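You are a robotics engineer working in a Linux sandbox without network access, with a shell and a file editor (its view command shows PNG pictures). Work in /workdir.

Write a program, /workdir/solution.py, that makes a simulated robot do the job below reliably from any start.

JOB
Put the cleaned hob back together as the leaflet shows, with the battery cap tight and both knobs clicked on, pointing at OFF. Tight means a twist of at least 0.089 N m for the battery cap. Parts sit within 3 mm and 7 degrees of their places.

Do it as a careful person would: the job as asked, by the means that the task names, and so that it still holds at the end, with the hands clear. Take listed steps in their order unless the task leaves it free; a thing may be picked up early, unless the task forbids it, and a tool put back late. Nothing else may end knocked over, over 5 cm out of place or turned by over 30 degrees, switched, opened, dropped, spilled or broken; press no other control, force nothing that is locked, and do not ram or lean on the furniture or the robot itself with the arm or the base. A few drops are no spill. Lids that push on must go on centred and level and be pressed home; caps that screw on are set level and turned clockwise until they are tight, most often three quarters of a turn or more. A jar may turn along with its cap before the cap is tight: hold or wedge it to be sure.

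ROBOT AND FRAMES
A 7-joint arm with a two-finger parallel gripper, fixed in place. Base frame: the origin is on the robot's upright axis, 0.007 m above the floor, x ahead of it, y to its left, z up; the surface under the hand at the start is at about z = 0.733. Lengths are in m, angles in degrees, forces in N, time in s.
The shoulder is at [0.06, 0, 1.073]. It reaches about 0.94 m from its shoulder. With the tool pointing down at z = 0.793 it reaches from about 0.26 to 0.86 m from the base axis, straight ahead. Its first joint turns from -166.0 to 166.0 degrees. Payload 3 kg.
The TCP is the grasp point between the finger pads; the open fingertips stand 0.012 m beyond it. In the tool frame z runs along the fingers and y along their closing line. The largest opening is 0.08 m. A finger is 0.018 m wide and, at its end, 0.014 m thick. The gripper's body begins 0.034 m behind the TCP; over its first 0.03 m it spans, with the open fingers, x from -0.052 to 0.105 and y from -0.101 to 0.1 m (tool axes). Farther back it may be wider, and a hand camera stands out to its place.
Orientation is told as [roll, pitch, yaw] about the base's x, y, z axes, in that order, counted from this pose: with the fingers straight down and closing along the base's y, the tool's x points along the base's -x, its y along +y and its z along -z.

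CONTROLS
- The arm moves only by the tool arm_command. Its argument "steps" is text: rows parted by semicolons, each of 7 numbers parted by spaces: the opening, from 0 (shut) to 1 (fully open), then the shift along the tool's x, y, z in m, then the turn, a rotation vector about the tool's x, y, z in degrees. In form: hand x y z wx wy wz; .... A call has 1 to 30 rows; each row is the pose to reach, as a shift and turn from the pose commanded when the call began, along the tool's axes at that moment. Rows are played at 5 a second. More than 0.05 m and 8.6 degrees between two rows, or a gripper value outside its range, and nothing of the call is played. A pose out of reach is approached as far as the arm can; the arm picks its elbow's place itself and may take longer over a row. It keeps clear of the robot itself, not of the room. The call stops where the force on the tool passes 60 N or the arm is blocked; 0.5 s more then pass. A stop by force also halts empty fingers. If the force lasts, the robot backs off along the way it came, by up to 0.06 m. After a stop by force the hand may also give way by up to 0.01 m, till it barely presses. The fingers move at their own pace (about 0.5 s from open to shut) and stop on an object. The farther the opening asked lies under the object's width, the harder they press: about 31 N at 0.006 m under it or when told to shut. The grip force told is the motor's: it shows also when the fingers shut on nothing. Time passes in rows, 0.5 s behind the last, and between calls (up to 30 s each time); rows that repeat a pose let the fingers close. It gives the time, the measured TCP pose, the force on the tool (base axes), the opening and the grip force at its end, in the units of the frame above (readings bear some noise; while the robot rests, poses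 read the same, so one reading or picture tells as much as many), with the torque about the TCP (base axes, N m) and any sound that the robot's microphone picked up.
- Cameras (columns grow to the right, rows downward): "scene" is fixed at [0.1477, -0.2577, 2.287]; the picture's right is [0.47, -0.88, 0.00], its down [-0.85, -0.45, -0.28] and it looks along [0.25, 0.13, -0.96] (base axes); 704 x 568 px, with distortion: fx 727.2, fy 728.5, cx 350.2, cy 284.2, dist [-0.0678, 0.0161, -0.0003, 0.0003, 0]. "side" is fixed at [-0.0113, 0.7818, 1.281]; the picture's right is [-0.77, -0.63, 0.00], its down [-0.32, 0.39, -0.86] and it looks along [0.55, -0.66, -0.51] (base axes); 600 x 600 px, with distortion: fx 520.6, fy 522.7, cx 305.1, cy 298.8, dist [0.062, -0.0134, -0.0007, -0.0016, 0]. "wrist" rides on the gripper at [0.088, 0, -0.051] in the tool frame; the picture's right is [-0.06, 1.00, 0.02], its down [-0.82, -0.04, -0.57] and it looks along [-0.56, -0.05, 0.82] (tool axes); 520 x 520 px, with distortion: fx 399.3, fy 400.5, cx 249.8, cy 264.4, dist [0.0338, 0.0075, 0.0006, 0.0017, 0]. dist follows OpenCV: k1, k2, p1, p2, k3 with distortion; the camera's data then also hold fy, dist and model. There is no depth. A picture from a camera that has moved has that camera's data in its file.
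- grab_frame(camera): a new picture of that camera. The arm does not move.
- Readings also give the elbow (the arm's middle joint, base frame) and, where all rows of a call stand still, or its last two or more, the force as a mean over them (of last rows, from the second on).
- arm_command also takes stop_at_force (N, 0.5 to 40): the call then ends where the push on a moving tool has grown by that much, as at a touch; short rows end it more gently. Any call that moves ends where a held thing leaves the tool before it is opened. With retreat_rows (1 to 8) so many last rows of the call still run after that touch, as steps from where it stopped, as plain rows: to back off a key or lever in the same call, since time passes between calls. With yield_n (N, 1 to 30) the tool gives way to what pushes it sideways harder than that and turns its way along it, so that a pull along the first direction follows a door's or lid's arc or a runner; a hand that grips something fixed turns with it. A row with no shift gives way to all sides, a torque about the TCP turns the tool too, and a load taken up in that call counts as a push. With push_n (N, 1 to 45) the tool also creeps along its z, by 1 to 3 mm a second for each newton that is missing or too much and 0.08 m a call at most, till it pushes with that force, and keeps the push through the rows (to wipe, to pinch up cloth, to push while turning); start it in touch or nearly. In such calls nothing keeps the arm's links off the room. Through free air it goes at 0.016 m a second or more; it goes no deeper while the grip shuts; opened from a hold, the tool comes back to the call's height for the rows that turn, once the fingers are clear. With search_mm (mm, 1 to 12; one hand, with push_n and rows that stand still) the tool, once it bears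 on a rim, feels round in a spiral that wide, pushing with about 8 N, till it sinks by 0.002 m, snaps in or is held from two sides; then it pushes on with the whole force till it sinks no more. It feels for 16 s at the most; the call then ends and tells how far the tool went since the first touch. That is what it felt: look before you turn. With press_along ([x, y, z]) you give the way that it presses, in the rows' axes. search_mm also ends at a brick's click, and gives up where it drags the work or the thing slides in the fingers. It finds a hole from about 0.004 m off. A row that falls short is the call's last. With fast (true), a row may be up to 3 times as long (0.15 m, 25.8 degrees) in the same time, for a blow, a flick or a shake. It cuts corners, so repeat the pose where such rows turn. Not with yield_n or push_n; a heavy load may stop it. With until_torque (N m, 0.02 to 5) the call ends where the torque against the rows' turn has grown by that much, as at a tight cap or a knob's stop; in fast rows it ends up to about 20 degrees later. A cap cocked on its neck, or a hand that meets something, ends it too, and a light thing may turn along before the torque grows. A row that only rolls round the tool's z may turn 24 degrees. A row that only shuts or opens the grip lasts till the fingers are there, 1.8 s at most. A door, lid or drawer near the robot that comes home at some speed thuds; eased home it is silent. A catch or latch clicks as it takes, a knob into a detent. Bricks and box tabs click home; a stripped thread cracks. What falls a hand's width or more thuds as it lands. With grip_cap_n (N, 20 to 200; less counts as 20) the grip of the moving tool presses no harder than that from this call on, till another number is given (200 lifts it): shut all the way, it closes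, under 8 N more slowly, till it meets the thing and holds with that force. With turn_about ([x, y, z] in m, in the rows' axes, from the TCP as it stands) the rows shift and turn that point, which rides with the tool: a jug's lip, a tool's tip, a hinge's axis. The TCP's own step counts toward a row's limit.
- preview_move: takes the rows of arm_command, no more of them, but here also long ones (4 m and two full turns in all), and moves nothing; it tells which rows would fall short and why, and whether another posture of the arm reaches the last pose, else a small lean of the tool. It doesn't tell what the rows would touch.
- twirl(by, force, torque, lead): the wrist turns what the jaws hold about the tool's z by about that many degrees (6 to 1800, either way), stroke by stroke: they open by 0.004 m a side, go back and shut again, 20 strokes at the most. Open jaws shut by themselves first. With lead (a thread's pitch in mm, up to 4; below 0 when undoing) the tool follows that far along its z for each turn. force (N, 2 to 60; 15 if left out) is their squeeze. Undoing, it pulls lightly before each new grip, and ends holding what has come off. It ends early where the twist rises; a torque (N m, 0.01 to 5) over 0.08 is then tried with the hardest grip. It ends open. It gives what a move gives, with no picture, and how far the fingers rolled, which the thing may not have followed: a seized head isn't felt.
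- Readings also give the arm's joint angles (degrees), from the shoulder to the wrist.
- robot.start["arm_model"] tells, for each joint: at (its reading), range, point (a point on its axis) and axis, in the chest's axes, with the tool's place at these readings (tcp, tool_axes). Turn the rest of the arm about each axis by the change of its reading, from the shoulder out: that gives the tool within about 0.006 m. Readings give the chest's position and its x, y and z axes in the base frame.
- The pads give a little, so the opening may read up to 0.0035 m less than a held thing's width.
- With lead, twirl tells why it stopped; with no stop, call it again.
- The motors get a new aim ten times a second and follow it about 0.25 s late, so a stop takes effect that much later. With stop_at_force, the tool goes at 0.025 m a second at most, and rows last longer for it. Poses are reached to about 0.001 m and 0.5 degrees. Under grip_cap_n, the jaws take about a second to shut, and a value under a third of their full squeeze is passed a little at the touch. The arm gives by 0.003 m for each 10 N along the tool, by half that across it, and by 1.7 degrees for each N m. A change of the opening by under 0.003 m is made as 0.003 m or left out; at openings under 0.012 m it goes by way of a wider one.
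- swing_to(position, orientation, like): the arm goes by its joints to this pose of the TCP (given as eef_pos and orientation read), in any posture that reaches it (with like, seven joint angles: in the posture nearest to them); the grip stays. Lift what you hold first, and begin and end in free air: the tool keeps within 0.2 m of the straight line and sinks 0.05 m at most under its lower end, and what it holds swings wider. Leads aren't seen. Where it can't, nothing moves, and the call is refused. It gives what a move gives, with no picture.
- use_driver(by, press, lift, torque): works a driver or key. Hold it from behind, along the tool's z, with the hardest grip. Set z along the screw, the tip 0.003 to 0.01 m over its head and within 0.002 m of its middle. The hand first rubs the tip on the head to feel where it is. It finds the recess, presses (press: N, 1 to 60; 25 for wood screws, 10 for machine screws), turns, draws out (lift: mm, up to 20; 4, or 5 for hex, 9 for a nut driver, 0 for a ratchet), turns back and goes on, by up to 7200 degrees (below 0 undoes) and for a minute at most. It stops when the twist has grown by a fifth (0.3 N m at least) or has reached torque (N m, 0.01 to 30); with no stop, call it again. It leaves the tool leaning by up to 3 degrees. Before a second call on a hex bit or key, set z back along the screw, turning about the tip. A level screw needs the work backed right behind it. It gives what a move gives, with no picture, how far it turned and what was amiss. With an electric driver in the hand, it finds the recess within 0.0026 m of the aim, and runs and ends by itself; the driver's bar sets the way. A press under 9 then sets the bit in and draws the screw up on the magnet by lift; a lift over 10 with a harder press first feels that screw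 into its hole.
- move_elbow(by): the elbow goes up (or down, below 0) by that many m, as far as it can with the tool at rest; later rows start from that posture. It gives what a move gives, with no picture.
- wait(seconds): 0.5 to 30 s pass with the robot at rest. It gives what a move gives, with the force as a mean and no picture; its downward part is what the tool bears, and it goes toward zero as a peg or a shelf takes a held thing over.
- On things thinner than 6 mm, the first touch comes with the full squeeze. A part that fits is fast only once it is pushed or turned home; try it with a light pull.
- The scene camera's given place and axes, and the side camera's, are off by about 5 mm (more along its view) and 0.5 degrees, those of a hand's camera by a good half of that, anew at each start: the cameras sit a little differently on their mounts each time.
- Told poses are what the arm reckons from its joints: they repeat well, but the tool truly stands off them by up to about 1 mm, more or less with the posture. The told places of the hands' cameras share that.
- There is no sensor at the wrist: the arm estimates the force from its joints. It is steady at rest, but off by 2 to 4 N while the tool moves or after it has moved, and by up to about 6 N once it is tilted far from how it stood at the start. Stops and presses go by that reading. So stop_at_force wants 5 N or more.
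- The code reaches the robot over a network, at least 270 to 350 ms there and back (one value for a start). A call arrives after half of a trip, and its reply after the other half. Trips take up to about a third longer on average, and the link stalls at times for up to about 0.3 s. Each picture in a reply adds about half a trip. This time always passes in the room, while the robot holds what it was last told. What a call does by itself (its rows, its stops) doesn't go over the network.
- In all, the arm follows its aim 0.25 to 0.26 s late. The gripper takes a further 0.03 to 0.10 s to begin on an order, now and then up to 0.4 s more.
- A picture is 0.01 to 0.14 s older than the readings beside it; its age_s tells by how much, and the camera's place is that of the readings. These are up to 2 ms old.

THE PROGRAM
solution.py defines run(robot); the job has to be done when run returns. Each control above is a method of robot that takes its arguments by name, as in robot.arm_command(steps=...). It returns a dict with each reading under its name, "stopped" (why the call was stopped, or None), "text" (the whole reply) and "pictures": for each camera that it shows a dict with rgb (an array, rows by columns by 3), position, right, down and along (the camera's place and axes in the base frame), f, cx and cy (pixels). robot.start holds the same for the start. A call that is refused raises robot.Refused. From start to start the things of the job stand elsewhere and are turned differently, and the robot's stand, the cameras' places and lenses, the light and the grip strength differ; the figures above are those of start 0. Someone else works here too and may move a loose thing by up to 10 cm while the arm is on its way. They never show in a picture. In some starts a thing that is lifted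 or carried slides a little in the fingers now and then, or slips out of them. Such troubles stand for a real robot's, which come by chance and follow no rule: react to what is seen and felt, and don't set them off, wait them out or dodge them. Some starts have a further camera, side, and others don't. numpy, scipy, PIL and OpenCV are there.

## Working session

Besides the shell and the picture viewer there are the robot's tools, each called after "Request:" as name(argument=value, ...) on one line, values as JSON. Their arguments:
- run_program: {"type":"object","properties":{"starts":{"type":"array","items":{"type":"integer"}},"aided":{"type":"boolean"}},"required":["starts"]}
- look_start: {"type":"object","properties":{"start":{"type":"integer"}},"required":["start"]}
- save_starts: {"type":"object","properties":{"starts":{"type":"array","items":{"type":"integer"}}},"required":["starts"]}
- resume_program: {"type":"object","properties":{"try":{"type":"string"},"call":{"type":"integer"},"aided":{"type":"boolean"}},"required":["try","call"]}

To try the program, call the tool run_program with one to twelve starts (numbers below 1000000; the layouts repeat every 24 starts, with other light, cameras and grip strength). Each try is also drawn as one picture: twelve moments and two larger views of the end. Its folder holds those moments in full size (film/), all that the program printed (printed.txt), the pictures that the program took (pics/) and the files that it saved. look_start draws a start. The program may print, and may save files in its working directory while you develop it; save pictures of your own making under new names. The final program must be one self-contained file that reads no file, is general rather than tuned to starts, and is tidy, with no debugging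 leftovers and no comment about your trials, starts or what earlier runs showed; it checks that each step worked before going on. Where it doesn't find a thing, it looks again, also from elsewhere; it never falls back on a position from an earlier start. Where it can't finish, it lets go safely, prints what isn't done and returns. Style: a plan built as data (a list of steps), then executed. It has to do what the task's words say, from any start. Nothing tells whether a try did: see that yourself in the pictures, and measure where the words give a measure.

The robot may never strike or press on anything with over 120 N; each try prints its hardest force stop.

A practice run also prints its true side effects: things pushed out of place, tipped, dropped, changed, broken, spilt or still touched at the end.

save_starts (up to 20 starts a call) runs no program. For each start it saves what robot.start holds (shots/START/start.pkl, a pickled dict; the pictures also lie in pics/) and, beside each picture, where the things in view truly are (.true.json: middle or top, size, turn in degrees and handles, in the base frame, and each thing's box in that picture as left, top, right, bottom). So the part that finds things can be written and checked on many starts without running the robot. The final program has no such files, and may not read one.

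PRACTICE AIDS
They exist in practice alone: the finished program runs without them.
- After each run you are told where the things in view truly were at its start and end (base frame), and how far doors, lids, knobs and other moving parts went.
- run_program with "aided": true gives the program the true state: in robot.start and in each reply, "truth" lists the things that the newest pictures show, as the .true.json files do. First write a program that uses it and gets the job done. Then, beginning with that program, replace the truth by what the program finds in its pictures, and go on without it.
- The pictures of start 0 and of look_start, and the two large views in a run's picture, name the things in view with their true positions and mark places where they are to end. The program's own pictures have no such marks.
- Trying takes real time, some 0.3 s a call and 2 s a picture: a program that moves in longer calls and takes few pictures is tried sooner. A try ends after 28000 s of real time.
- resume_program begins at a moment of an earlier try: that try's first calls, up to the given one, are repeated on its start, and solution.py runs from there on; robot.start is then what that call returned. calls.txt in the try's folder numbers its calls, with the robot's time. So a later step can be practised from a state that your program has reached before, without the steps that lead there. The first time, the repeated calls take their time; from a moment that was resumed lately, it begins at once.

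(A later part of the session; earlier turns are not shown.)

```bash
cd /workdir && wc -l src/*.py && cat src/head.py src/geo.py src/arm.py
```

```text
  127 src/arm.py
   25 src/arm0.py
   25 src/base0.py
  317 src/collect.py
   61 src/dbg.py
  135 src/find.py
  158 src/fit.py
  235 src/geo.py
   12 src/head.py
   15 src/hobmodel.py
  342 src/job.py
  141 src/parts.py
   15 src/res.py
  122 src/room.py
  209 src/scene.py
   16 src/x1.py
 1955 total
import collections
import copy
import dataclasses
import itertools
import re

import cv2
import numpy as np
from scipy import fft, ndimage
from scipy.optimize import least_squares
from scipy.spatial.transform import Rotation

# ---------------------------------------------------------------- geometry

DOWN = np.diag([-1.0, 1.0, -1.0])
UP = np.array([0.0, 0.0, 1.0])


def turn(axis, degrees):
    return Rotation.from_euler(axis, degrees, degrees=True).as_matrix()


def rotvec(vector):
    return Rotation.from_rotvec(vector).as_matrix()


def unit(v):
    return v / np.maximum(np.linalg.norm(v, axis=-1, keepdims=True), 1e-12)


def squared(v):
    return np.einsum("...k,...k->...", v, v)


def wrap(degrees, period=360.0):
    return (degrees + period / 2) % period - period / 2


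def heading(v):
    return float(np.degrees(np.arctan2(v[1], v[0])))


def apart(a, b):
    """Level distance between two points."""
    return float(np.hypot(a[0] - b[0], a[1] - b[1]))


class Pose:
    """A rigid placement: position p and axes R (as columns)."""

    def __init__(self, p=(0, 0, 0), R=np.eye(3)):
        self.p, self.R = np.array(p, float), np.array(R, float)

    def __matmul__(self, other):
        return Pose(self.p + self.R @ other.p, self.R @ other.R)

    def __call__(self, points):
        return np.asarray(points, float) @ self.R.T + self.p

    def inverse(self):
        return Pose(-self.R.T @ self.p, self.R.T)

    def shifted(self, by):
        return Pose(self.p + by, self.R)

    def at_height(self, z):
        return Pose([self.p[0], self.p[1], z], self.R)

    @property
    def yaw(self):
        return heading(self.R[:, 0])

    @property
    def tilt(self):
        return float(np.degrees(np.arccos(np.clip(self.R[2, 2], -1, 1))))


def level(p, yaw=0.0):
    return Pose(p, turn("z", yaw))


class Tube:
    """An upright cylinder, hollow if it has a bore."""

    def __init__(self, radius, z0, z1, bore=0.0, at=(0, 0)):
        self.radius, self.bore, self.z, self.at = radius, bore, (z0, z1), np.array(at, float)

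    def edges(self, eye):
        for r in filter(None, (self.radius, self.bore)):
            a = np.linspace(0, 2 * np.pi, int(np.clip(4 * r, 24, 120)), endpoint=False)
            for z in self.z:
                yield (np.c_[self.at + r * np.c_[np.cos(a), np.sin(a)], np.full(len(a), z)],
                       np.c_[-np.sin(a), np.cos(a), 0 * a])
        to_eye = eye[:2] - self.at
        if np.hypot(*to_eye) > self.radius:
            for side in (-1, 1):
                a = np.arctan2(to_eye[1], to_eye[0]) + side * np.arccos(self.radius / np.hypot(*to_eye))
                foot = self.at + self.radius * np.array([np.cos(a), np.sin(a)])
                yield line([*foot, self.z[0]], [*foot, self.z[1]])

    def hides(self, eye, rays, far):
        t = np.sort((np.array(self.z) - eye[2]) / (rays[:, 2:] + 1e-12), axis=1).clip(0, far)
        start, flat = eye[:2] - self.at, rays[:, :2]
        nearest = np.clip(-(flat @ start) / ((flat ** 2).sum(1) + 1e-12), t[:, 0], t[:, 1])
        off = [np.linalg.norm(start + flat * s[:, None], axis=1) for s in (nearest, t[:, 0], t[:, 1])]
        return (t[:, 0] < t[:, 1]) & (off[0] < self.radius) & (np.maximum(off[1], off[2]) > self.bore)


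class Block:
    """A box along the axes, between two opposite corners."""

    def __init__(self, a, b):
        self.corners = np.sort(np.array([a, b], float), axis=0)
        self.z = self.corners[:, 2]

    def edges(self, eye):
        for axis, i, j in itertools.product(range(3), (0, 1), (0, 1)):
            ends = self.corners.copy()
            ends[:, axis - 1], ends[:, axis - 2] = self.corners[i, axis - 1], self.corners[j, axis - 2]
            yield line(*ends)

    def hides(self, eye, rays, far):
        t = (self.corners[:, None] - eye) / (rays + 1e-12)
        return t.min(0).max(1).clip(0, far) < t.max(0).min(1).clip(0, far)


def box(xs, ys, zs):
    return np.array(list(itertools.product(xs, ys, zs)), float)


def skin(boxes, step):
    """Points all over the faces of boxes that are given by their corners."""
    found = []
    for corners in boxes:
        low, high = corners.min(0), corners.max(0)
        points = box(*(np.linspace(a, b, int((b - a) / step) + 2) for a, b in zip(low, high)))
        found.append(points[((points == low) | (points == high)).any(1)])
    return np.vstack(found)


def circle(radius, z, n=24):
    a = np.linspace(0, 2 * np.pi, n, endpoint=False)
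    return np.c_[radius * np.cos(a), radius * np.sin(a), np.full(n, z)]


def line(a, b):
    """Points along a straight edge, with their tangents."""
    a, b = np.array(a, float), np.array(b, float)
    length = np.linalg.norm(b - a)
    n = int(min(length / 1.5, 40))
    s = np.linspace(0, 1, n + 2)[1:-1, None]
    return a + s * (b - a), np.tile(unit(b - a), (n, 1))


def hidden(solids, eye, points, far=1e3):
    """Which lines of sight meet a solid, up to far times the points' distance."""
    result = np.zeros(len(points), bool)
    for solid in solids:
        result |= solid.hides(eye, points - eye, far)
    return result


def outline(solids, eye):
    """Points on the solids' silhouette, with the directions that lead out of it."""
    points, tangents = map(np.vstack, zip(*(edge for solid in solids for edge in solid.edges(eye))))
    across = unit(np.cross(points - eye, tangents))
    ahead, behind = (hidden(solids, eye, points + s * across) for s in (0.06, -0.06))
    keep = ahead != behind
    return points[keep], np.where(ahead[:, None], -across, across)[keep]


# ---------------------------------------------------------------- pictures

class View:
    """A picture with its camera; mount corrects the camera's told place."""

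    def __init__(self, picture, mount=Pose()):
        self.rgb = np.asarray(picture["rgb"], np.float32)
        self.smooth = cv2.GaussianBlur(self.rgb, (0, 0), 0.7)
        u, _, vt = np.linalg.svd(np.array([picture[k] for k in ("right", "down", "along")], float).T)
        self.told = Pose(picture["position"], u @ vt)
        self.pose = self.told @ mount
        self.focal = np.array([picture["f"], picture.get("fy", picture["f"])])
        self.middle = np.array([picture["cx"], picture["cy"]])
        self.dist = np.array(picture.get("dist", np.zeros(5)), float)
        self.free = np.pad(np.ones(np.subtract(self.rgb.shape[:2], 6), np.uint8), 3)

    def distort(self, xy):
        k1, k2, p1, p2, k3 = self.dist
        x, y = xy[..., 0], xy[..., 1]
        r2 = np.minimum(x * x + y * y, 2.0)
        radial = 1 + r2 * (k1 + r2 * (k2 + r2 * k3))
        return np.stack([x * radial + 2 * p1 * x * y + p2 * (r2 + 2 * x * x),
                         y * radial + p1 * (r2 + 2 * y * y) + 2 * p2 * x * y], -1)

    def project(self, points, pose=None):
        local = (pose or self.pose).inverse()(points)
        xy = np.where(local[..., 2:] > 1e-3, local[..., :2] / np.maximum(local[..., 2:], 1e-3), 9.0)
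        return self.distort(xy.clip(-9, 9)) * self.focal + self.middle

    def on_level(self, pixels, z):
        """Where the pixels' lines of sight meet the height z."""
        seen = (np.asarray(pixels, float) - self.middle) / self.focal
        xy = seen
        for _ in range(6):
            xy = xy + seen - self.distort(xy)
        rays = np.concatenate([xy, np.ones_like(xy[..., :1])], -1) @ self.pose.R.T
        return self.pose.p + rays * (z - self.pose.p[2]) / np.minimum(rays[..., 2:], -1e-3)

    def colours(self, pixels):
        pixels = np.asarray(pixels, np.float32)
        grid = pixels if pixels.ndim == 3 else pixels[None]
        found = cv2.remap(self.smooth, grid, None, cv2.INTER_LINEAR, borderMode=cv2.BORDER_REPLICATE)
        return found.reshape(*pixels.shape[:-1], 3)

    def shows(self, pixels):
        """Which pixels lie in the picture and clear of the robot."""
        rows, columns = self.free.shape
        u, v = np.rint(pixels[..., 0]).astype(int), np.rint(pixels[..., 1]).astype(int)
        return self.free[v.clip(0, rows - 1), u.clip(0, columns - 1)] > 0

    def behind(self, *bodies):
        """This view without what the convex bodies, given by their corners, cover."""
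        view = copy.copy(self)
        view.free = self.free.copy()
        for corners in bodies:
            points = (corners[:, None] + np.linspace(0, 1, 9)[:, None, None, None] * (corners - corners[:, None]))
            local = self.pose.inverse()(points.reshape(-1, 3))
            local = local[np.abs(local[:, :2]).max(1) < 5 * local[:, 2]]
            if len(local):
                hull = cv2.convexHull(np.rint(self.project(local, Pose())).astype(np.int32))
                cv2.polylines(cv2.fillConvexPoly(view.free, hull, 0), [hull], True, 0, 9)
        return view

    def find_edges(self, pixels, normals, reach):
        """The offset along each normal of the clearest edge nearby, and its contrast."""
        s = np.arange(-reach - 1.5, reach + 1.6, 0.5)
        along = normals[:, ::-1] * [1, -1]
        profile = sum(self.colours((pixels + k * along)[:, None] + s[:, None] * normals[:, None])
                      for k in (-1, 0, 1)) / 3
        slope = np.linalg.norm(profile[:, 4:] - profile[:, :-4], axis=2)
        s = s[2:-2]
        peak = (slope[:, 1:-1] >= slope[:, 2:]) & (slope[:, 1:-1] >= slope[:, :-2])
        merit = peak * slope[:, 1:-1] * (1 - 0.5 * (s[1:-1] / reach) ** 2)
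        best, each = merit.argmax(1), np.arange(len(pixels))
        a, b, c = (slope[each, best + k] for k in range(3))
        return s[best + 1] + np.clip(0.25 * (a - c) / (a - 2 * b + c - 1e-6), -0.5, 0.5), b * peak[each, best]
# ---------------------------------------------------------------- the arm

SHOULDER = np.array([0.06, 0.0, 1.073])
FOLDED, STRETCHED = 0.16, 0.7194
FULL_GAP = 0.08
TWIST_MIDDLE, TWIST_RANGE = 45.0, 152.0
HAND = [box(*spans) / 1000 for spans in (
    ((-20, 20), (-102, 102), (-100, -34)), ((-52, -28), (-17, 17), (-83, -45)), ((75, 114), (-20, 20), (-78, -42)),
    ((30, 85), (-20, 20), (-95, -65)), ((-62, 44), (-62, 44), (-160, -100)))]


def azimuth(p):
    return heading(np.asarray(p) - SHOULDER)


def around(angle, radius, z):
    return np.r_[SHOULDER[:2] + turn("z", angle)[:2, 0] * radius, z]


def facing(yaw, pitch=0.0, roll=0.0):
    """Tool axes; a pitch above 0 raises the camera's side of the hand."""
    return turn("z", yaw) @ turn("x", roll) @ turn("y", pitch) @ DOWN


def unfold(tool):
    """A tool pose as position, lean and yaw, with the yaw on the wrist's own branch."""
    axis = np.cross(-UP, tool.R[:, 2])
    lean = unit(axis) * np.arctan2(np.linalg.norm(axis), -tool.R[2, 2])
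    middle = azimuth(tool.p) + TWIST_MIDDLE
    yaw = middle + wrap(Pose(R=rotvec(-lean) @ tool.R @ DOWN).yaw - middle)
    return np.r_[tool.p, np.degrees(lean[:2]), yaw]


def fold(numbers):
    return Pose(numbers[:3], rotvec(np.radians([*numbers[3:5], 0])) @ facing(numbers[5]))


def twist(tool):
    return unfold(tool)[5] - azimuth(tool.p)


def wrist(tool):
    """Where the forearm ends."""
    z = tool.R[:, 2]
    to_flange = tool.p - 0.207 * z - SHOULDER
    return SHOULDER + to_flange - 0.088 * unit(to_flange - z * (to_flange @ z))


def slack(tool):
    """How much farther the arm could stretch or fold at this tool pose."""
    span = np.linalg.norm(wrist(tool) - SHOULDER)
    return min(STRETCHED - span, span - FOLDED)


def fingers(gap):
    """The fingers as boxes in the tool frame."""
    pieces = ((0.009, 0.0135, -0.007, 0.012), (0.01, 0.021, -0.014, -0.007), (0.011, 0.027, -0.036, -0.014))
    return [box((-half, half), (side * gap / 2, side * (gap / 2 + thick)), z)
            for half, thick, *z in pieces for side in (-1, 1)]


class Arm:
    """Moves the tool through poses given in the base frame."""

    def __init__(self, robot):
        self.robot, self.reading, self.gap = robot, robot.start, FULL_GAP
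        self.aim = self.pose
        self.sounds = []

    @property
    def pose(self):
        return Pose(self.reading["eef_pos"], turn("xyz", self.reading["orientation"]) @ DOWN)

    @property
    def force(self):
        return np.array(self.reading["contact_force"])

    @property
    def opening(self):
        return self.reading["opening"]

    def told(self, words):
        return words in self.reading["text"]

    def call(self, control, **arguments):
        self.reading = {**self.reading, **getattr(self.robot, control)(**arguments)}
        self.sounds += re.findall(r"\w+", " ".join(re.findall("heard:(.*)", self.reading["text"])))
        return self.reading

    def play(self, poses, **options):
        """One call through the poses; tells whether it ran to its end."""
        rows = []
        for pose in poses:
            change = self.aim.inverse() @ pose
            row = (self.gap / FULL_GAP, *change.p, *Rotation.from_matrix(change.R).as_rotvec(degrees=True))
            rows.append(" ".join(f"{value:.5f}" for value in row))
        if self.call("arm_command", steps=";".join(rows), **options)["stopped"] or self.told("out of reach"):
            self.aim = self.pose
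            return False
        self.aim = poses[-1]
        miss = self.aim.inverse() @ self.pose
        if np.linalg.norm(miss.p) < 0.0015 and self.force[2] < 3:
            # The commanded pose is never told, so its estimate is drawn toward the readings.
            self.aim = self.aim @ Pose(0.3 * miss.p, rotvec(0.3 * Rotation.from_matrix(miss.R).as_rotvec()))
        return True

    def move(self, *goals, step=0.04, **options):
        """Goes through the goals in straight lines; tells whether it arrived."""
        poses, here = [], unfold(self.aim)
        for goal in map(unfold, goals):
            way = goal - here
            n = int(max(np.linalg.norm(way[:3]) / step, (np.hypot(*way[3:5]) + abs(way[5])) / 7.5)) + 1
            poses += [fold(here + way * k / n) for k in range(1, n + 1)]
            here = goal
        return all(self.play(poses[k:k + 22], **options) for k in range(0, len(poses), 22))

    def grip(self, gap):
        self.gap = float(np.clip(gap, 0, FULL_GAP))
        self.play([self.aim] * 2)
        return self.opening

    def swing(self, goal):
        """Goes by the joints, through free air, into the posture with the elbow on top."""
        self.call("swing_to", position=goal.p.tolist(),
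                  orientation=Rotation.from_matrix(goal.R @ DOWN).as_euler("xyz", degrees=True).tolist(),
                  like=[azimuth(wrist(goal)), 10, 0, 110, 0, 50, float(-twist(goal))])
        self.aim = self.pose
```

```bash
cd /workdir && cat src/hobmodel.py src/parts.py src/fit.py
```

```text
# ---------------------------------------------------------------- the hob, in mm at full size

USUAL_PLATE_HEIGHT = 0.81
BODY = Block((-220, -145, -70), (220, 145, 0))
LEFT_BURNER, RIGHT_BURNER = (-105, 40), (105, 40)
LEFT_SPINDLE, RIGHT_SPINDLE = (-105, -108), (105, -108)
BATTERY_TUBE = (0, -108)
SPARE_PLACES = [(-168, -100, 0), (168, -100, 0)]
LEG = 84.5
SOCKETS = [(x + i * LEG, y + j * LEG) for x, y in (LEFT_BURNER, RIGHT_BURNER) for i in (-1, 1) for j in (-1, 1)]
HOB_MARKS = ([Tube(9.3, 0, 4.8, 5.8, at) for at in SOCKETS] + [Tube(10.8, 0, 12, 0, BATTERY_TUBE)]
             + [Tube(2.85, 0, 14, 0, at) for at in (LEFT_SPINDLE, RIGHT_SPINDLE)]
             + [Tube(8.5, 5, 18, 0, at) for at in (LEFT_BURNER, RIGHT_BURNER)])
HOB_SOLIDS = [BODY, *HOB_MARKS, Tube(38.5, 0, 5, 0, LEFT_BURNER), Tube(30.5, 0, 5, 0, RIGHT_BURNER),
              Tube(3, 0, 27, 0, (-105, 6)), Tube(3, 0, 27, 0, (105, 14))]
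# ---------------------------------------------------------------- the parts, in mm at full size

# Ranges of log red/green and log blue/green against the hob's white, and of log brightness against the ground.
PAINTS = {"black": ((-0.15, -0.17, -9), (0.15, 0.13, -0.3)), "grey": ((-0.08, -0.1, -0.4), (0.08, 0.1, 9)),
          "white": ((-0.16, -0.08, -0.15), (0.08, 0.2, 9)), "blue": ((-9, 0.08, -9), (0.06, 9, 0.2)),
          "brass": ((0.04, -9, -1.2), (0.45, -0.33, 9)), "green": ((-9, -0.6, -9), (0.08, -0.06, -0.15)),
          "red": ((0.5, -0.25, -9), (9, 9, 9))}
ALL_ROUND, SQUARELY = range(0, 360, 5), range(0, 360, 90)


@dataclasses.dataclass(eq=False)
class Hold:
    """A way to pinch a part."""
    width: float
    tips: float             # the fingertips' height over the part's underside
    spare: float = 5        # room beside each open finger
    at: tuple = (0, 0)      # the pinch's offset from the part's axis, across and along the closing line
    yaws: tuple = ALL_ROUND
    roll: float = 0
    cost: float = 0

    def gap(self, scale, spare=None):
        return min(self.width * scale + (spare or self.spare) / 500, FULL_GAP)

    def tool(self, scale, yaw, pitch):
        """The tool's pose in the part's frame."""
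        sin, cos = np.sin(np.radians(pitch)), np.cos(np.radians(pitch))
        over_tips = np.array([max(0.012 * sin - 0.009 * cos, 0), 0, 0.012 * cos + 0.009 * abs(sin)])
        place = np.array([*self.at, self.tips]) * scale + turn("x", self.roll) @ over_tips
        return Pose(turn("z", yaw) @ place, facing(yaw, pitch, self.roll))


@dataclasses.dataclass(eq=False)
class Kind:
    """One kind of part. Its origin is the middle of its underside."""
    name: str
    radius: float
    layers: list            # groups of solids that stand out from each other in a picture; the body is first
    rims: list              # round edges seen from above: (radius, height)
    paints: list            # (colour, points on the surface); the main one is first
    holds: list
    entry: float            # how high over its seat it can first meet something
    mark: tuple = None      # what shows its turn: (points, 1 if light or -1 if dark)
    period: int = 0         # the turn after which it looks the same; 0 if it is round
    droop: float = 0        # how far it sags in the pinch, in degrees
    sink: float = 0         # how far it slides into its seat by itself, where the fingers can't follow
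    nests: bool = False     # whether its seat is in the part beneath

    @property
    def solids(self):
        return [solid for layer in self.layers for solid in layer]

    @property
    def height(self):
        return max(solid.z[1] for solid in self.solids)

    @property
    def hull(self):
        return np.vstack([circle(self.radius, z) for z in (0, self.height)])

    @property
    def middle(self):
        return self.height / 2 * UP

    def attitudes(self):
        """Axes in which it may come to rest after a fall, so close together that its outline differs little."""
        step = 360 / np.hypot(self.radius, self.height / 2) ** 0.9
        for tilt in np.arange(0, 115 if self.height > self.radius else 3.1 * step, step):
            for toward in np.linspace(0, 360, 1 + int(360 * np.sin(np.radians(tilt)) / step), endpoint=False):
                for yaw in np.arange(0, min(self.period, 180), 1.3 * step) if self.angular else [0]:
                    yield turn("zyz", [yaw - toward, tilt, toward])

    @property
    def angular(self):
        return any(isinstance(solid, Block) for solid in self.layers[0])


def bowl(name, hole):
    wall = [Tube(72, 12, 13.3, 70), Tube(70.5, 8, 12, 66), Tube(67.5, 1, 8, 63), Tube(64, 0, 1.3, hole)]
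    return Kind(name, 72, [wall], rims=[(72, 13), (hole, 5)],
                paints=[("blue", circle(hole + 6, 1.3)), ("blue", circle(68, 12))],
                holds=[Hold(3.6, 6, at=(0, -68.3 * side), roll=14 * side) for side in (-1, 1)], entry=50, droop=17)


def head(name, radius):
    collar, notch = radius - 14.5, Block((-4.3, -radius, 14), (4.3, 8.2 - radius, 14.1))
    body = [Tube(radius + 0.7, 0, 13), Tube(collar, 13, 19, collar - 2.5)]
    beside_notch = [yaw for yaw in ALL_ROUND if abs(wrap(yaw, 180)) >= 30]
    return Kind(name, radius, [body, [Tube(9.15, 14, 14.1)], [notch]], rims=[(radius, 13), (9.15, 13)],
                paints=[("grey", circle(radius - 5, 14)), ("grey", circle(collar - 1, 19))],
                holds=[Hold(2 * radius, 2.5, yaws=beside_notch), Hold(2 * collar, 14.7, 4, cost=60)], entry=23,
                mark=(box((-2, 0, 2), (2 - radius, 5 - radius), (14,)), -1), period=360)


def ring(name, radius):
    return Kind(name, radius, [[Tube(radius, 0, 11.6, radius - 4.5)]], rims=[(radius, 13), (radius - 4.5, 13)],
                paints=[("brass", circle(radius - 2.2, 11.6))],
                holds=[Hold(2 * radius, 2), Hold(2 * radius, 6, 3, cost=30)], entry=8, nests=True)


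def cap(name, radius):
    return Kind(name, radius, [[Tube(radius, 7, 14.6), Tube(radius - 8.5, 0, 7)]], rims=[(radius, 13)],
                paints=[("black", circle(radius - 2.5, 14.6)), ("black", circle(9, 14.6))],
                holds=[Hold(2 * radius, 2.5), Hold(2 * radius, 8, 3, cost=30)], entry=5, sink=5)


def support():
    solids = [Tube(3.75, 0, 21, at=at) for at in itertools.product((-LEG, LEG), repeat=2)]
    side = [((-87.75, 81.25, 20.5), (87.75, 87.75, 29.5)), ((-3.25, 28.5, 47.7), (3.25, 87.5, 56.8)),
            ((-3.25, 78.5, 29), (3.25, 87.5, 48))]
    solids += [Block(*level((0, 0, 0), yaw)(corners)) for yaw in SQUARELY for corners in side]
    return Kind("pan support", 124, [solids], rims=[], paints=[], entry=8, period=90,
                holds=[Hold(6.5, 41, 8, at=(x, 0), yaws=SQUARELY) for x in (-40, 40)])


def knob():
    body = [Tube(17.9, 0, 8.4), Block((-5.3, -16.5, 7), (5.3, 16.5, 25.7))]
    stripe = box((0,), (6, 9, 12), (25.8,))
    return Kind("knob", 18, [body, [Block((-1.8, 3, 25.7), (1.8, 15, 25.8))]], rims=[(18, 5)],
                paints=[("black", np.vstack([circle(14, 8.4), circle(14, 0)])), ("white", stripe)],
                holds=[Hold(33, 10, yaws=(0, 180)), Hold(36, 1.5, cost=20), Hold(10.6, 16, yaws=(90, 270), cost=30)],
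                entry=13, mark=(stripe, 1), period=360)


def battery():
    return Kind("battery", 7, [[Tube(6.9, 0, 48.7)]], rims=[(7, 48)], entry=26, sink=18,
                paints=[("green", circle(7, 9)), ("white", circle(3, 48.7))],
                holds=[Hold(14, 26, 8), *(Hold(14, 37, 6, at=(x, 0), cost=30) for x in (-6, 6))])


def battery_cap():
    return Kind("battery cap", 15, [[Tube(15, 0, 23.2)], [Tube(12, -0.1, 0)]], rims=[(15, 23)], entry=13, sink=2.5,
                paints=[("red", np.vstack([circle(11, 23.2), circle(15.1, 12)]))],
                holds=[Hold(30, 3), Hold(30, 9, cost=15)])


WIDE_BOWL, NARROW_BOWL = bowl("wide-holed drip bowl", 40.7), bowl("narrow-holed drip bowl", 32.7)
LARGE_HEAD, SMALL_HEAD = head("large burner head", 38.3), head("small burner head", 30.3)
LARGE_RING, SMALL_RING = ring("large flame ring", 29.5), ring("small flame ring", 21.5)
LARGE_CAP, SMALL_CAP = cap("large burner cap", 29.6), cap("small burner cap", 21.7)
BATTERY, BATTERY_CAP, KNOB, SUPPORT = battery(), battery_cap(), knob(), support()
# ---------------------------------------------------------------- fitting shapes to pictures

def traced(view, layers, pose, scale):
    """The visible outline points of a shape's layers, with their pixels and picture normals."""
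    eye = pose.inverse()(view.pose.p) / scale
    found = []
    for layer in layers:
        points, out = outline(layer, eye)
        others = [solid for other in layers if other is not layer for solid in other]
        clear = ~hidden(others, eye, points + 0.1 * out, far=0.996)
        found.append((points[clear], out[clear]))
    points, out = map(np.vstack, zip(*found))
    pixels = view.project(pose(points * scale))
    normals = unit(view.project(pose((points + 0.1 * out) * scale)) - pixels)
    shown = view.shows(pixels)
    return points[shown], pixels[shown], normals[shown]


def grain(image):
    """Edge directions as complex numbers at twice their angle, about 1 long at a clear edge."""
    logs = np.log(image + 12)
    slope = cv2.Sobel(logs, -1, 1, 0, scale=1 / 8) + 1j * cv2.Sobel(logs, -1, 0, 1, scale=1 / 8)
    doubled = (slope ** 2).sum(2)
    return doubled / (np.abs(doubled) + 0.07 ** 2)


def best_shift(view, pixels, normals, reach):
    """The shift in pixels that lays an outline best on the picture's edges."""
    field = np.pad(grain(view.smooth), reach)
    total = np.zeros((2 * reach + 1,) * 2)
    for (u, v), (nx, ny) in zip(np.rint(pixels).astype(int), normals):
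        total += (field[v:v + 2 * reach + 1, u:u + 2 * reach + 1] * complex(nx, -ny) ** 2).real
    return np.array(np.unravel_index(cv2.GaussianBlur(total, (0, 0), 1).argmax(), total.shape))[::-1] - reach


Fit = collections.namedtuple("Fit", "pose scale mount support points")


def fit(views, layers, pose, scale, spread, search=0, mount=None):
    """Fits a shape's outline to the views.

    spread tells how far these may be off: position (3, mm), turn (3, degrees), and then, if
    given, size (percent) and the camera's mount (3 mm, 3 degrees). Those at 0 are held.
    The result's support is the share of the outline that lies on an edge.
    """
    spread = np.pad(np.array(spread, float), (0, 13 - len(spread)))
    free = spread > 0

    def state(x):
        change = np.zeros(13)
        change[free] = x * spread[free]
        return (Pose(pose.p + change[:3] / 1000, rotvec(np.radians(change[3:6])) @ pose.R),
                scale * (1 + change[6] / 100),
                mount and mount @ Pose(change[7:10] / 1000, rotvec(np.radians(change[10:]))))

    def misses(x, matches):
        where, size, fix = state(x)
        return np.concatenate([((view.project(where(points * size), fix and view.told @ fix) - edges)
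                                * normals).sum(1) for view, points, edges, normals, _ in matches])

    x = np.zeros(free.sum())
    for round_, reach in enumerate((6, 4, 3, 2, 2)):
        where, size, fix = state(x)
        matches = []
        for view in views:
            if fix:
                view.pose = view.told @ fix
            points, pixels, normals = traced(view, layers, where, size)
            if len(points) < 12:
                continue
            if search and round_ == 0:
                pixels = pixels + best_shift(view, pixels, normals, search)
            offsets, contrast = view.find_edges(pixels, normals, reach)
            matches.append((view, points, pixels + offsets[:, None] * normals, normals, contrast))
        if not matches:
            return Fit(pose, scale, mount, 0.0, 0)
        contrast = np.concatenate([match[-1] for match in matches])
        weights = np.clip((contrast - 5) / 30, 0, 1)

        def residuals(x):
            off = misses(x, matches) / (reach / 4)
            return np.r_[0.5 * weights * np.sign(off) * np.sqrt(np.log1p(off ** 2)), x]

        x = least_squares(residuals, x, max_nfev=12).x
    support = np.mean((np.abs(misses(x, matches)) < 1.0) & (contrast > 12))
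    return Fit(*state(x), float(support), len(contrast))


def best_fit(views, layers, pose, scale, spread, search):
    """The better of a fit from the pose itself and one that first searches so many pixels around."""
    return max((fit(views, layers, pose, scale, spread, reach) for reach in {0, search}),
               key=lambda result: result.support)


# ---------------------------------------------------------------- finding the hob

class Grid:
    """Square cells over a level patch; rows run along y and columns along x."""

    def __init__(self, low, high, cell):
        self.low, self.cell = np.array(low[:2], float), cell
        self.xy = np.stack(np.meshgrid(*(np.arange(low[k], high[k], cell) for k in (0, 1))), -1)
        self.shape = self.xy.shape[:2]

    def index(self, points):
        column, row = np.moveaxis(np.rint((points[..., :2] - self.low) / self.cell).astype(int), -1, 0)
        return row.clip(0, self.shape[0] - 1), column.clip(0, self.shape[1] - 1)

    def picture(self, view, z):
        """The view laid out on the height z: the window that it covers, its colours, the cells it shows."""
        corners = view.on_level(np.array([[0, 0], [0, 1], [1, 0], [1, 1]]) * view.free.shape[::-1], z)
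        rows, columns = (np.arange(k.min(), k.max() + 1) for k in self.index(corners))
        nodes = np.stack(np.meshgrid(*(np.arange(k[0] - 4.5, k[-1] + 12, 8) for k in (columns, rows))), -1)
        pixels = view.project(np.dstack([self.low + nodes * self.cell, np.full(nodes.shape[:2], z)]))
        pixels = cv2.resize(pixels.astype(np.float32), None, fx=8, fy=8)[8:8 + len(rows), 8:8 + len(columns)]
        return (np.s_[rows[0]:rows[-1] + 1, columns[0]:columns[-1] + 1], view.colours(pixels),
                cv2.remap(view.free, pixels, None, cv2.INTER_NEAREST) > 0)


def peaks(score, least, spacing, most):
    rows, columns = np.nonzero((score == ndimage.maximum_filter(score, spacing)) & (score > least))
    best = np.argsort(-score[rows, columns])[:most]
    return rows[best], columns[best]


def dark_spots(view, z):
    """Where the view shows dark round spots of a socket's size, taken to lie at the height z."""
    middle = view.on_level(view.middle, z)
    grid = Grid(middle - 0.36, middle + 0.36, 0.001)
    window, image, shown = grid.picture(view, z)
    light = cv2.GaussianBlur(np.log(image.mean(2) + 10), (0, 0), 1.0)

    def toward(angle, radius):
        return np.roll(light, (round(radius * np.sin(angle)), round(radius * np.cos(angle))), (0, 1))

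    score = np.min([toward(a, 14) - toward(a, 7) for a in np.radians(np.arange(0, 360, 30))], axis=0)
    return grid.xy[window][peaks(score * shown, 0.2, 21, 14)] @ [1, 1j]


def find_hob(views):
    """The hob's rough pose and scale, from the pattern of its sockets and battery tube."""
    pattern = np.array([*SOCKETS, BATTERY_TUBE]) @ [1, 1j]
    spots = [dark_spots(view, USUAL_PLATE_HEIGHT) for view in views]
    pooled = np.concatenate(spots)
    best = None
    for a, b in (pair for seen in spots for pair in itertools.combinations(seen, 2)):
        for m, n in itertools.permutations(pattern, 2):
            factor = (a - b) / (m - n)
            if abs(m - n) < 120 or not 0.00085 < abs(factor) < 0.00112:
                continue
            origin = a - factor * m
            off = np.abs(origin + factor * pattern[:, None] - pooled)
            met = off.min(1) < 0.012
            score = met.sum() + 0.1 * np.exp(-(off / 0.008) ** 2).sum()
            if met[-1] and met.sum() >= 7 and (best is None or score > best[0]):
                yaw = np.degrees(np.angle(factor))
                best = score, level([origin.real, origin.imag, USUAL_PLATE_HEIGHT], yaw), abs(factor)
    return best and best[1:]
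```

```bash
cd /workdir && cat src/job.py
```

```text
# ---------------------------------------------------------------- handling the parts

PITCHES = sorted(range(-55, 51, 5), key=abs)
WIDEST_HOLD = 0.0755
HOVER = 0.09
TOUCH = 7
NUDGES = [(0, 0), (0, 0), (1.2, 0), (-1.2, 0), (0, 1.2), (0, -1.2), (2.2, 0), (-2.2, 0)]
TIGHT = 0.15
HARDEST_PUSH = 48
PADS = Pose((0, 0, 0.008))

Way = collections.namedtuple("Way", "cost hold grasp place")


class Grip:
    """A part in the fingers; held is its pose in the tool frame."""

    def __init__(self, part, hold, tool, scale):
        self.part, self.kind, self.hold, self.scale = part, part.kind, hold, scale
        self.entry = self.kind.entry * scale + 0.003
        self.held = tool.inverse() @ part.pose
        self.upright = self.held.R[:, 2]
        self.held = self.swivelled(turn("x", self.kind.droop * np.sign(self.held.p[1])))

    def swivelled(self, by):
        return PADS @ Pose(R=by) @ PADS.inverse() @ self.held

    def holding(self, opening):
        return opening > 0.0008 and abs(opening - self.hold.width * self.scale) < 0.0045

    def hull(self):
        return self.held(self.kind.hull * self.scale)

    def follow(self, view):
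        """Corrects held by a view; a slide or a tilt is believed only where it fits clearly better."""
        kind = self.kind
        if kind.droop:
            guesses = [(0, [4, 1, 4, 4, 6], 45)]
        else:
            guesses = [(0, [0.5, 0.7, 0.5], 0), (0.1, [4, 0.7, 4], 45), (0.2, [4, 0.7, 4, 0, 8], 45)]
        fits = [(doubt, best_fit([view], kind.layers, self.held, self.scale, *how)) for doubt, *how in guesses]
        _, found = max(fits, key=lambda pair: pair[1].support - pair[0])
        if found.support > 0.45:
            self.held = found.pose

    def tool_for(self, place):
        """The tool pose that has the part rest at a place, where its sag is taken up."""
        sag = Rotation.align_vectors(self.upright, self.held.R[:, 2])[0].as_matrix()
        return place @ (self.swivelled(sag) if self.kind.droop else self.held).inverse()


class Fitter:
    """Carries out the steps of the plan."""

    def __init__(self, robot, kinds):
        self.arm = Arm(robot)
        self.scene = Scene(self.arm, kinds)
        self.grip = None
        self.stacks = collections.defaultdict(list)

    def go(self, *goals, **options):
        if not self.arm.move(*goals, **options):
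            raise Setback(f"the arm stopped: {self.arm.reading['stopped'] or 'out of reach'}")

    def choose(self, part, places):
        """The easiest way to take a part to one of the places: (extra cost, pose in the hob's frame)."""
        scene, kind, room = self.scene, part.kind, self.scene.room(part)
        best = Way(1000, None, None, None)
        for pitch, hold in itertools.product(PITCHES, kind.holds):
            base = hold.cost + 0.6 * abs(pitch)
            if base >= best.cost or hold.width * scene.scale > WIDEST_HOLD or pitch < -10 - part.pose.tilt:
                continue
            taking, leaving = (skin(fingers(hold.gap(scene.scale, spare)), 0.003) for spare in (hold.spare, 3))
            arrivals = {}
            for yaw in hold.yaws:
                grasp = hold.tool(scene.scale, yaw, pitch)
                tool = part.pose @ grasp
                tried = sum(np.trace(tool.R.T @ miss.R) > 2.8 for miss in part.misses)
                cost = base + room.cost(tool, taking) + 40 * tried
                for (extra, place), turned in itertools.product(places, range(0, 360, kind.period or 15)):
                    if cost + extra < best.cost:
                        key, turned_place = (place, (yaw + turned) % 360), place @ level((0, 0, 0), turned)
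                        if key not in arrivals:
                            arrivals[key] = room.cost(scene.hob @ turned_place @ grasp, leaving)
                        if cost + extra + arrivals[key] < best.cost:
                            best = Way(cost + extra + arrivals[key], hold, grasp, turned_place)
        if best.hold is None:
            raise Setback(f"the hand can't get at the {kind.name}")
        return best

    def pinch(self, part, hold, grasp):
        """Looks closely at a part, lowers the fingers around it and shuts them."""
        arm, scene, kind = self.arm, self.scene, part.kind
        askew = np.array([0, 0, 1.5, 2, 2, 0]) * (part.pose.tilt > 0.1)
        tool, views = part.pose @ grasp, []
        tips = tool(np.vstack(fingers(FULL_GAP)))[:, 2].min()
        clear = (part.pose(kind.hull * scene.scale)[:, 2].max() - tips + 0.008) * UP

        def look_closely(spread, search=0):
            views.append(scene.look())
            if not scene.measure(part, views, spread + askew, search):
                scene.lose(part, part.pose.p)
                raise Setback(f"the {kind.name} is no longer where it was")
            return part.pose @ grasp

        if not scene.approach(tool.shifted(HOVER * UP)):
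            raise Setback(f"the hand didn't get over the {kind.name}")
        if apart(tool.p, look_closely([5, 5, 0, 0, 0, 4], search=20).p) > 0.006:
            raise Setback(f"the {kind.name} has shifted")
        arm.grip(hold.gap(scene.scale))
        self.go((part.pose @ grasp).shifted(clear + 0.012 * UP), step=0.01, stop_at_force=TOUCH + 2)
        tool = look_closely([2, 2, 0.7, 0, 0, 3])
        self.go(tool.shifted(clear), step=0.005)
        arm.move(tool, step=0.002, stop_at_force=TOUCH)
        if arm.pose.p[2] - tool.p[2] > 0.0015:
            raise Setback(f"the fingers met something beside the {kind.name}")
        grip = Grip(part, hold, arm.pose, scene.scale)
        if not grip.holding(arm.grip(0)):
            arm.grip(hold.gap(scene.scale))
            raise Setback(f"the fingers missed the {kind.name}")
        self.grip = grip

    def let_go(self):
        arm, grip, self.grip = self.arm, self.grip, None
        arm.grip(max(grip.hold.gap(self.scene.scale, 3), 0.014))
        arm.move(arm.aim.shifted(0.025 * UP), step=0.006)
        arm.move(arm.aim.shifted((HOVER - 0.025) * UP))

    def check_grip(self):
        """Looks at how the part lies in the fingers; gives the view of what lies around it."""
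        grip, view = self.grip, self.scene.look()
        if not grip.holding(self.arm.opening):
            raise Setback(f"the {grip.kind.name} has slipped out of the fingers")
        from_tool = copy.copy(view)
        from_tool.pose = self.scene.camera @ self.scene.mount
        grip.follow(from_tool)
        return view if grip.kind is SUPPORT else view.behind(self.arm.pose(grip.hull()))

    def bring_over(self, place):
        """Carries the part to over a place in the base frame."""
        arm, grip = self.arm, self.grip
        self.go(arm.aim.shifted(0.02 * UP), step=0.007)
        over = grip.tool_for(place).shifted((grip.entry + 0.035) * UP)
        self.go(*self.scene.room(grip.part).route(arm.aim, over, arm.opening, grip.hull()), step=0.03)

    def lower(self, goal):
        """Lowers the part till it touches; tells whether the tool got to the goal."""
        self.go(goal.shifted(self.grip.entry * UP), step=0.01)
        self.arm.move(goal, step=0.002, stop_at_force=TOUCH)
        return self.arm.pose.p[2] - goal.p[2] < 0.0028

    def carry(self, place):
        """Takes the part to a place in the hob's frame and feels it into its seat."""
        scene = self.scene
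        self.bring_over(scene.hob @ place)
        for nudge in NUDGES:
            scene.track_hob([self.check_grip()])
            goal = self.grip.tool_for(scene.hob @ place)
            goal = goal.shifted(turn("z", goal.yaw) @ [*nudge, 0] / 1000)
            if self.lower(goal):
                return
            self.go(goal.shifted((self.grip.entry + 0.035) * UP), step=0.01)
        raise Setback(f"the {self.grip.kind.name} doesn't go into its seat")

    def recover(self):
        """After a setback: sets down what is still held, or looks for what has dropped."""
        arm, grip = self.arm, self.grip
        if grip and grip.holding(arm.call("wait", seconds=1)["opening"]):
            try:
                self.bring_over(grip.part.pose)
                self.check_grip()
                self.lower(grip.tool_for(grip.part.pose))
            except Setback:
                if grip.holding(arm.opening):
                    arm.move(arm.aim.at_height(self.scene.table), step=0.0025, stop_at_force=TOUCH)
        if grip:
            dropped, beneath = not grip.holding(arm.opening), (arm.pose @ grip.held).p
            self.let_go()
            if dropped:
                self.scene.lose(grip.part, beneath)
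        else:
            arm.grip(arm.opening + 0.008)
            arm.move(arm.aim.shifted(0.05 * UP), step=0.01)

    def inspect(self, part, place):
        """Looks at a part from two sides; tells whether it sits at a place in the hob's frame."""
        arm, scene, kind = self.arm, self.scene, part.kind
        arm.grip(FULL_GAP)
        views = [scene.look()]
        turned = twist(arm.aim) + (75 if twist(arm.aim) < TWIST_MIDDLE else -75)
        part.pose = scene.hob @ place
        side = scene.station(part.pose.p, facing(azimuth(part.pose.p) + turned), 0.17 + kind.radius / 1000)
        self.go(*scene.room().route(arm.aim, side.at_height(max(side.p[2], scene.plate + 0.1)), FULL_GAP))
        views.append(scene.look())
        scene.track_hob(views)
        part.pose = turned_to_mark(views, kind, part.pose, scene.scale) if kind is KNOB else part.pose
        if not scene.measure(part, views, [3, 3, 3, 4, 4, 4], search=20):
            scene.lose(part, part.pose.p)
            return False
        part.pose = scene.settled(part.pose) if place.p[2] == 0 and kind.radius < 40 else part.pose
        return self.sits(part, place)

    def sits(self, part, place):
        kind, off = part.kind, (self.scene.hob @ place).inverse() @ part.pose
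        seen = (kind.height - min(kind.height / 2, 10)) * self.scene.scale * UP
        shift = off(seen) - seen
        return (np.hypot(*shift[:2]) < 0.0023 and abs(shift[2]) < 0.002 and off.tilt < 4.5
                and abs(wrap(off.yaw, kind.period or 1)) < 4)

    def survey(self, step, attempt):
        self.scene.survey(shift=7 * attempt)
        return True

    def seat(self, step, attempt):
        """Puts a loose part on its seat, by way of a spare place on the plate if it needs a new grip."""
        scene, kind = self.scene, step.kind
        seat = Pose(np.array([*step.at, step.height]) * scene.scale)
        if not scene.loose(kind):
            scene.search_all(kind, shift=3 * attempt)
        if not scene.loose(kind):
            raise Setback(f"the {kind.name} is not in sight")
        part = min(scene.loose(kind), key=lambda part: apart(part.pose.p, (scene.hob @ seat).p))
        if not self.sits(part, seat):
            astray = (self.stacks[step.at][-1].seat.p - seat.p) * [1, 1, 0] if kind.nests else 0
            places = [(0, seat.shifted(0.7 * astray + kind.sink * scene.scale * UP))]
            if kind.radius < 40 and (part.pose.p[2] < scene.plate - 0.02 or part.pose.tilt > 30):
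                places += [(25, level(np.array(place) * scene.scale, yaw)) for place in SPARE_PLACES
                           for yaw in range(0, kind.period or 1, 45)]
            way = self.choose(part, places)
            part.misses.append(part.pose @ way.grasp)
            self.pinch(part, way.hold, way.grasp)
            self.arm.sounds.clear()
            self.carry(way.place)
            self.let_go()
            part.misses.clear()
            if apart(way.place.p, seat.p) > 0.01:
                self.inspect(part, way.place)
                return False
            if not self.inspect(part, Pose(seat.p, way.place.R)):
                raise Setback(f"the {kind.name} doesn't sit right")
        found = scene.hob.inverse() @ part.pose
        part.seat = level(found.p, found.yaw).at_height(seat.p[2])
        self.stacks[step.at].append(part)
        return True

    def seated(self, step, attempt):
        """The part that the step before has seated; it is seated anew if it has been lost since."""
        if self.stacks[step.at][-1] not in self.scene.parts and not self.seat(PLAN[PLAN.index(step) - 1], attempt):
            raise Setback(f"the {step.kind.name} is off its seat")
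        return self.stacks[step.at][-1], Pose(np.array([*step.at, step.height]) * self.scene.scale)

    def tighten(self, step, attempt):
        """Turns the battery cap clockwise until the twist rises."""
        arm, hold = self.arm, step.kind.holds[1]
        part, home = self.seated(step, attempt)
        part.pose = level(part.pose.p)
        self.pinch(part, hold, hold.tool(self.scene.scale, azimuth(part.pose.p) + 150, 0))
        arm.play([arm.aim @ level((0, 0, 0), 12 * max(k, 0)) for k in range(-1, 19)], push_n=5, until_torque=TIGHT)
        arm.call("twirl", by=1080, force=20, torque=TIGHT, lead=2.2)
        arm.aim, tight = arm.pose, arm.told("rose to the torque")
        self.let_go()
        if not (self.inspect(part, home) and tight):
            raise Setback("the battery cap is not tight")
        return True

    def clicked(self):
        """Whether the knob was last heard to snap on, rather than to pop off."""
        return [sound for sound in self.arm.sounds if sound in ("snap", "pop")][-1:] == ["snap"]

    def push(self, direction, done, farthest):
        """Pushes (-1) or pulls (1) a little harder call by call, giving way sideways, so the hob stays put."""
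        arm = self.arm
        start, rest, push = arm.pose, arm.force, np.zeros(3)
        for _ in range(18):
            if done() or abs(push[2]) > HARDEST_PUSH or abs(arm.pose.p[2] - start.p[2]) > farthest:
                break
            arm.play([arm.aim.shifted([push[0] / 1e4, push[1] / 1e4, 0.0015 * direction])] * 2)
            push = arm.force - rest
        arm.move(arm.pose, step=0.003)

    def press(self, step, attempt):
        """Points a knob at OFF and pushes it until it clicks. One that sits fast but askew is pulled loose first."""
        arm, scene, hold = self.arm, self.scene, step.kind.holds[0]
        part, home = self.seated(step, attempt)
        part.pose = level(part.pose.p, part.pose.yaw)
        grasp = min((hold.tool(scene.scale, yaw, 0) for yaw in hold.yaws),
                    key=lambda grasp: abs(twist(part.pose @ grasp) - TWIST_MIDDLE))
        self.pinch(part, hold, grasp)
        askew = wrap(part.pose.yaw - scene.hob.yaw)
        if abs(askew) > (3 if self.clicked() else 1.5):
            aimed = Pose(arm.aim.p, turn("z", -askew) @ arm.aim.R)
            self.push(1, lambda: not self.clicked(), 0.003)
            if not self.clicked():
                arm.move(aimed.shifted(0.002 * UP), aimed, step=0.001, stop_at_force=TOUCH)
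        self.push(-1, self.clicked, 0.008)
        self.let_go()
        if not (self.inspect(part, home) and self.clicked()):
            raise Setback("the knob has not clicked on pointing at OFF")
        return True


# ---------------------------------------------------------------- the plan

Step = collections.namedtuple("Step", "action kind at height", defaults=(None, None, 0))

PLAN = [
    Step("survey"),
    Step("seat", WIDE_BOWL, LEFT_BURNER, 0), Step("seat", NARROW_BOWL, RIGHT_BURNER, 0),
    Step("seat", LARGE_HEAD, LEFT_BURNER, 5.5), Step("seat", SMALL_HEAD, RIGHT_BURNER, 5.5),
    Step("seat", LARGE_RING, LEFT_BURNER, 20), Step("seat", SMALL_RING, RIGHT_BURNER, 20),
    Step("seat", LARGE_CAP, LEFT_BURNER, 25), Step("seat", SMALL_CAP, RIGHT_BURNER, 25),
    Step("seat", BATTERY, BATTERY_TUBE, -30),
    Step("seat", BATTERY_CAP, BATTERY_TUBE, 5.3), Step("tighten", BATTERY_CAP, BATTERY_TUBE, 1.7),
    Step("seat", KNOB, LEFT_SPINDLE, 3.3), Step("press", KNOB, LEFT_SPINDLE, 2),
    Step("seat", KNOB, RIGHT_SPINDLE, 3.3), Step("press", KNOB, RIGHT_SPINDLE, 2),
    Step("seat", SUPPORT, LEFT_BURNER, 0), Step("seat", SUPPORT, RIGHT_BURNER, 0),
]
ATTEMPTS = 10


def carry_out(fitter, step):
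    """Tries a step until it has worked; tells whether it has."""
    for attempt in range(ATTEMPTS):
        try:
            if fitter.scene.hob_lost:
                fitter.scene.locate_hob()
            if getattr(fitter, step.action)(step, attempt):
                return True
        except Setback as setback:
            print(f"Setback: {setback}.")
            fitter.recover()
    return False


def run(robot):
    fitter = Fitter(robot, [step.kind for step in PLAN if step.action == "seat"])
    undone = list(itertools.dropwhile(lambda step: carry_out(fitter, step), PLAN))
    fitter.scene.rise()
    if undone:
        print("Not done:", ", ".join(f"{step.action} the {step.kind.name}" for step in undone if step.kind))
    else:
        print("The hob is back together.")
```

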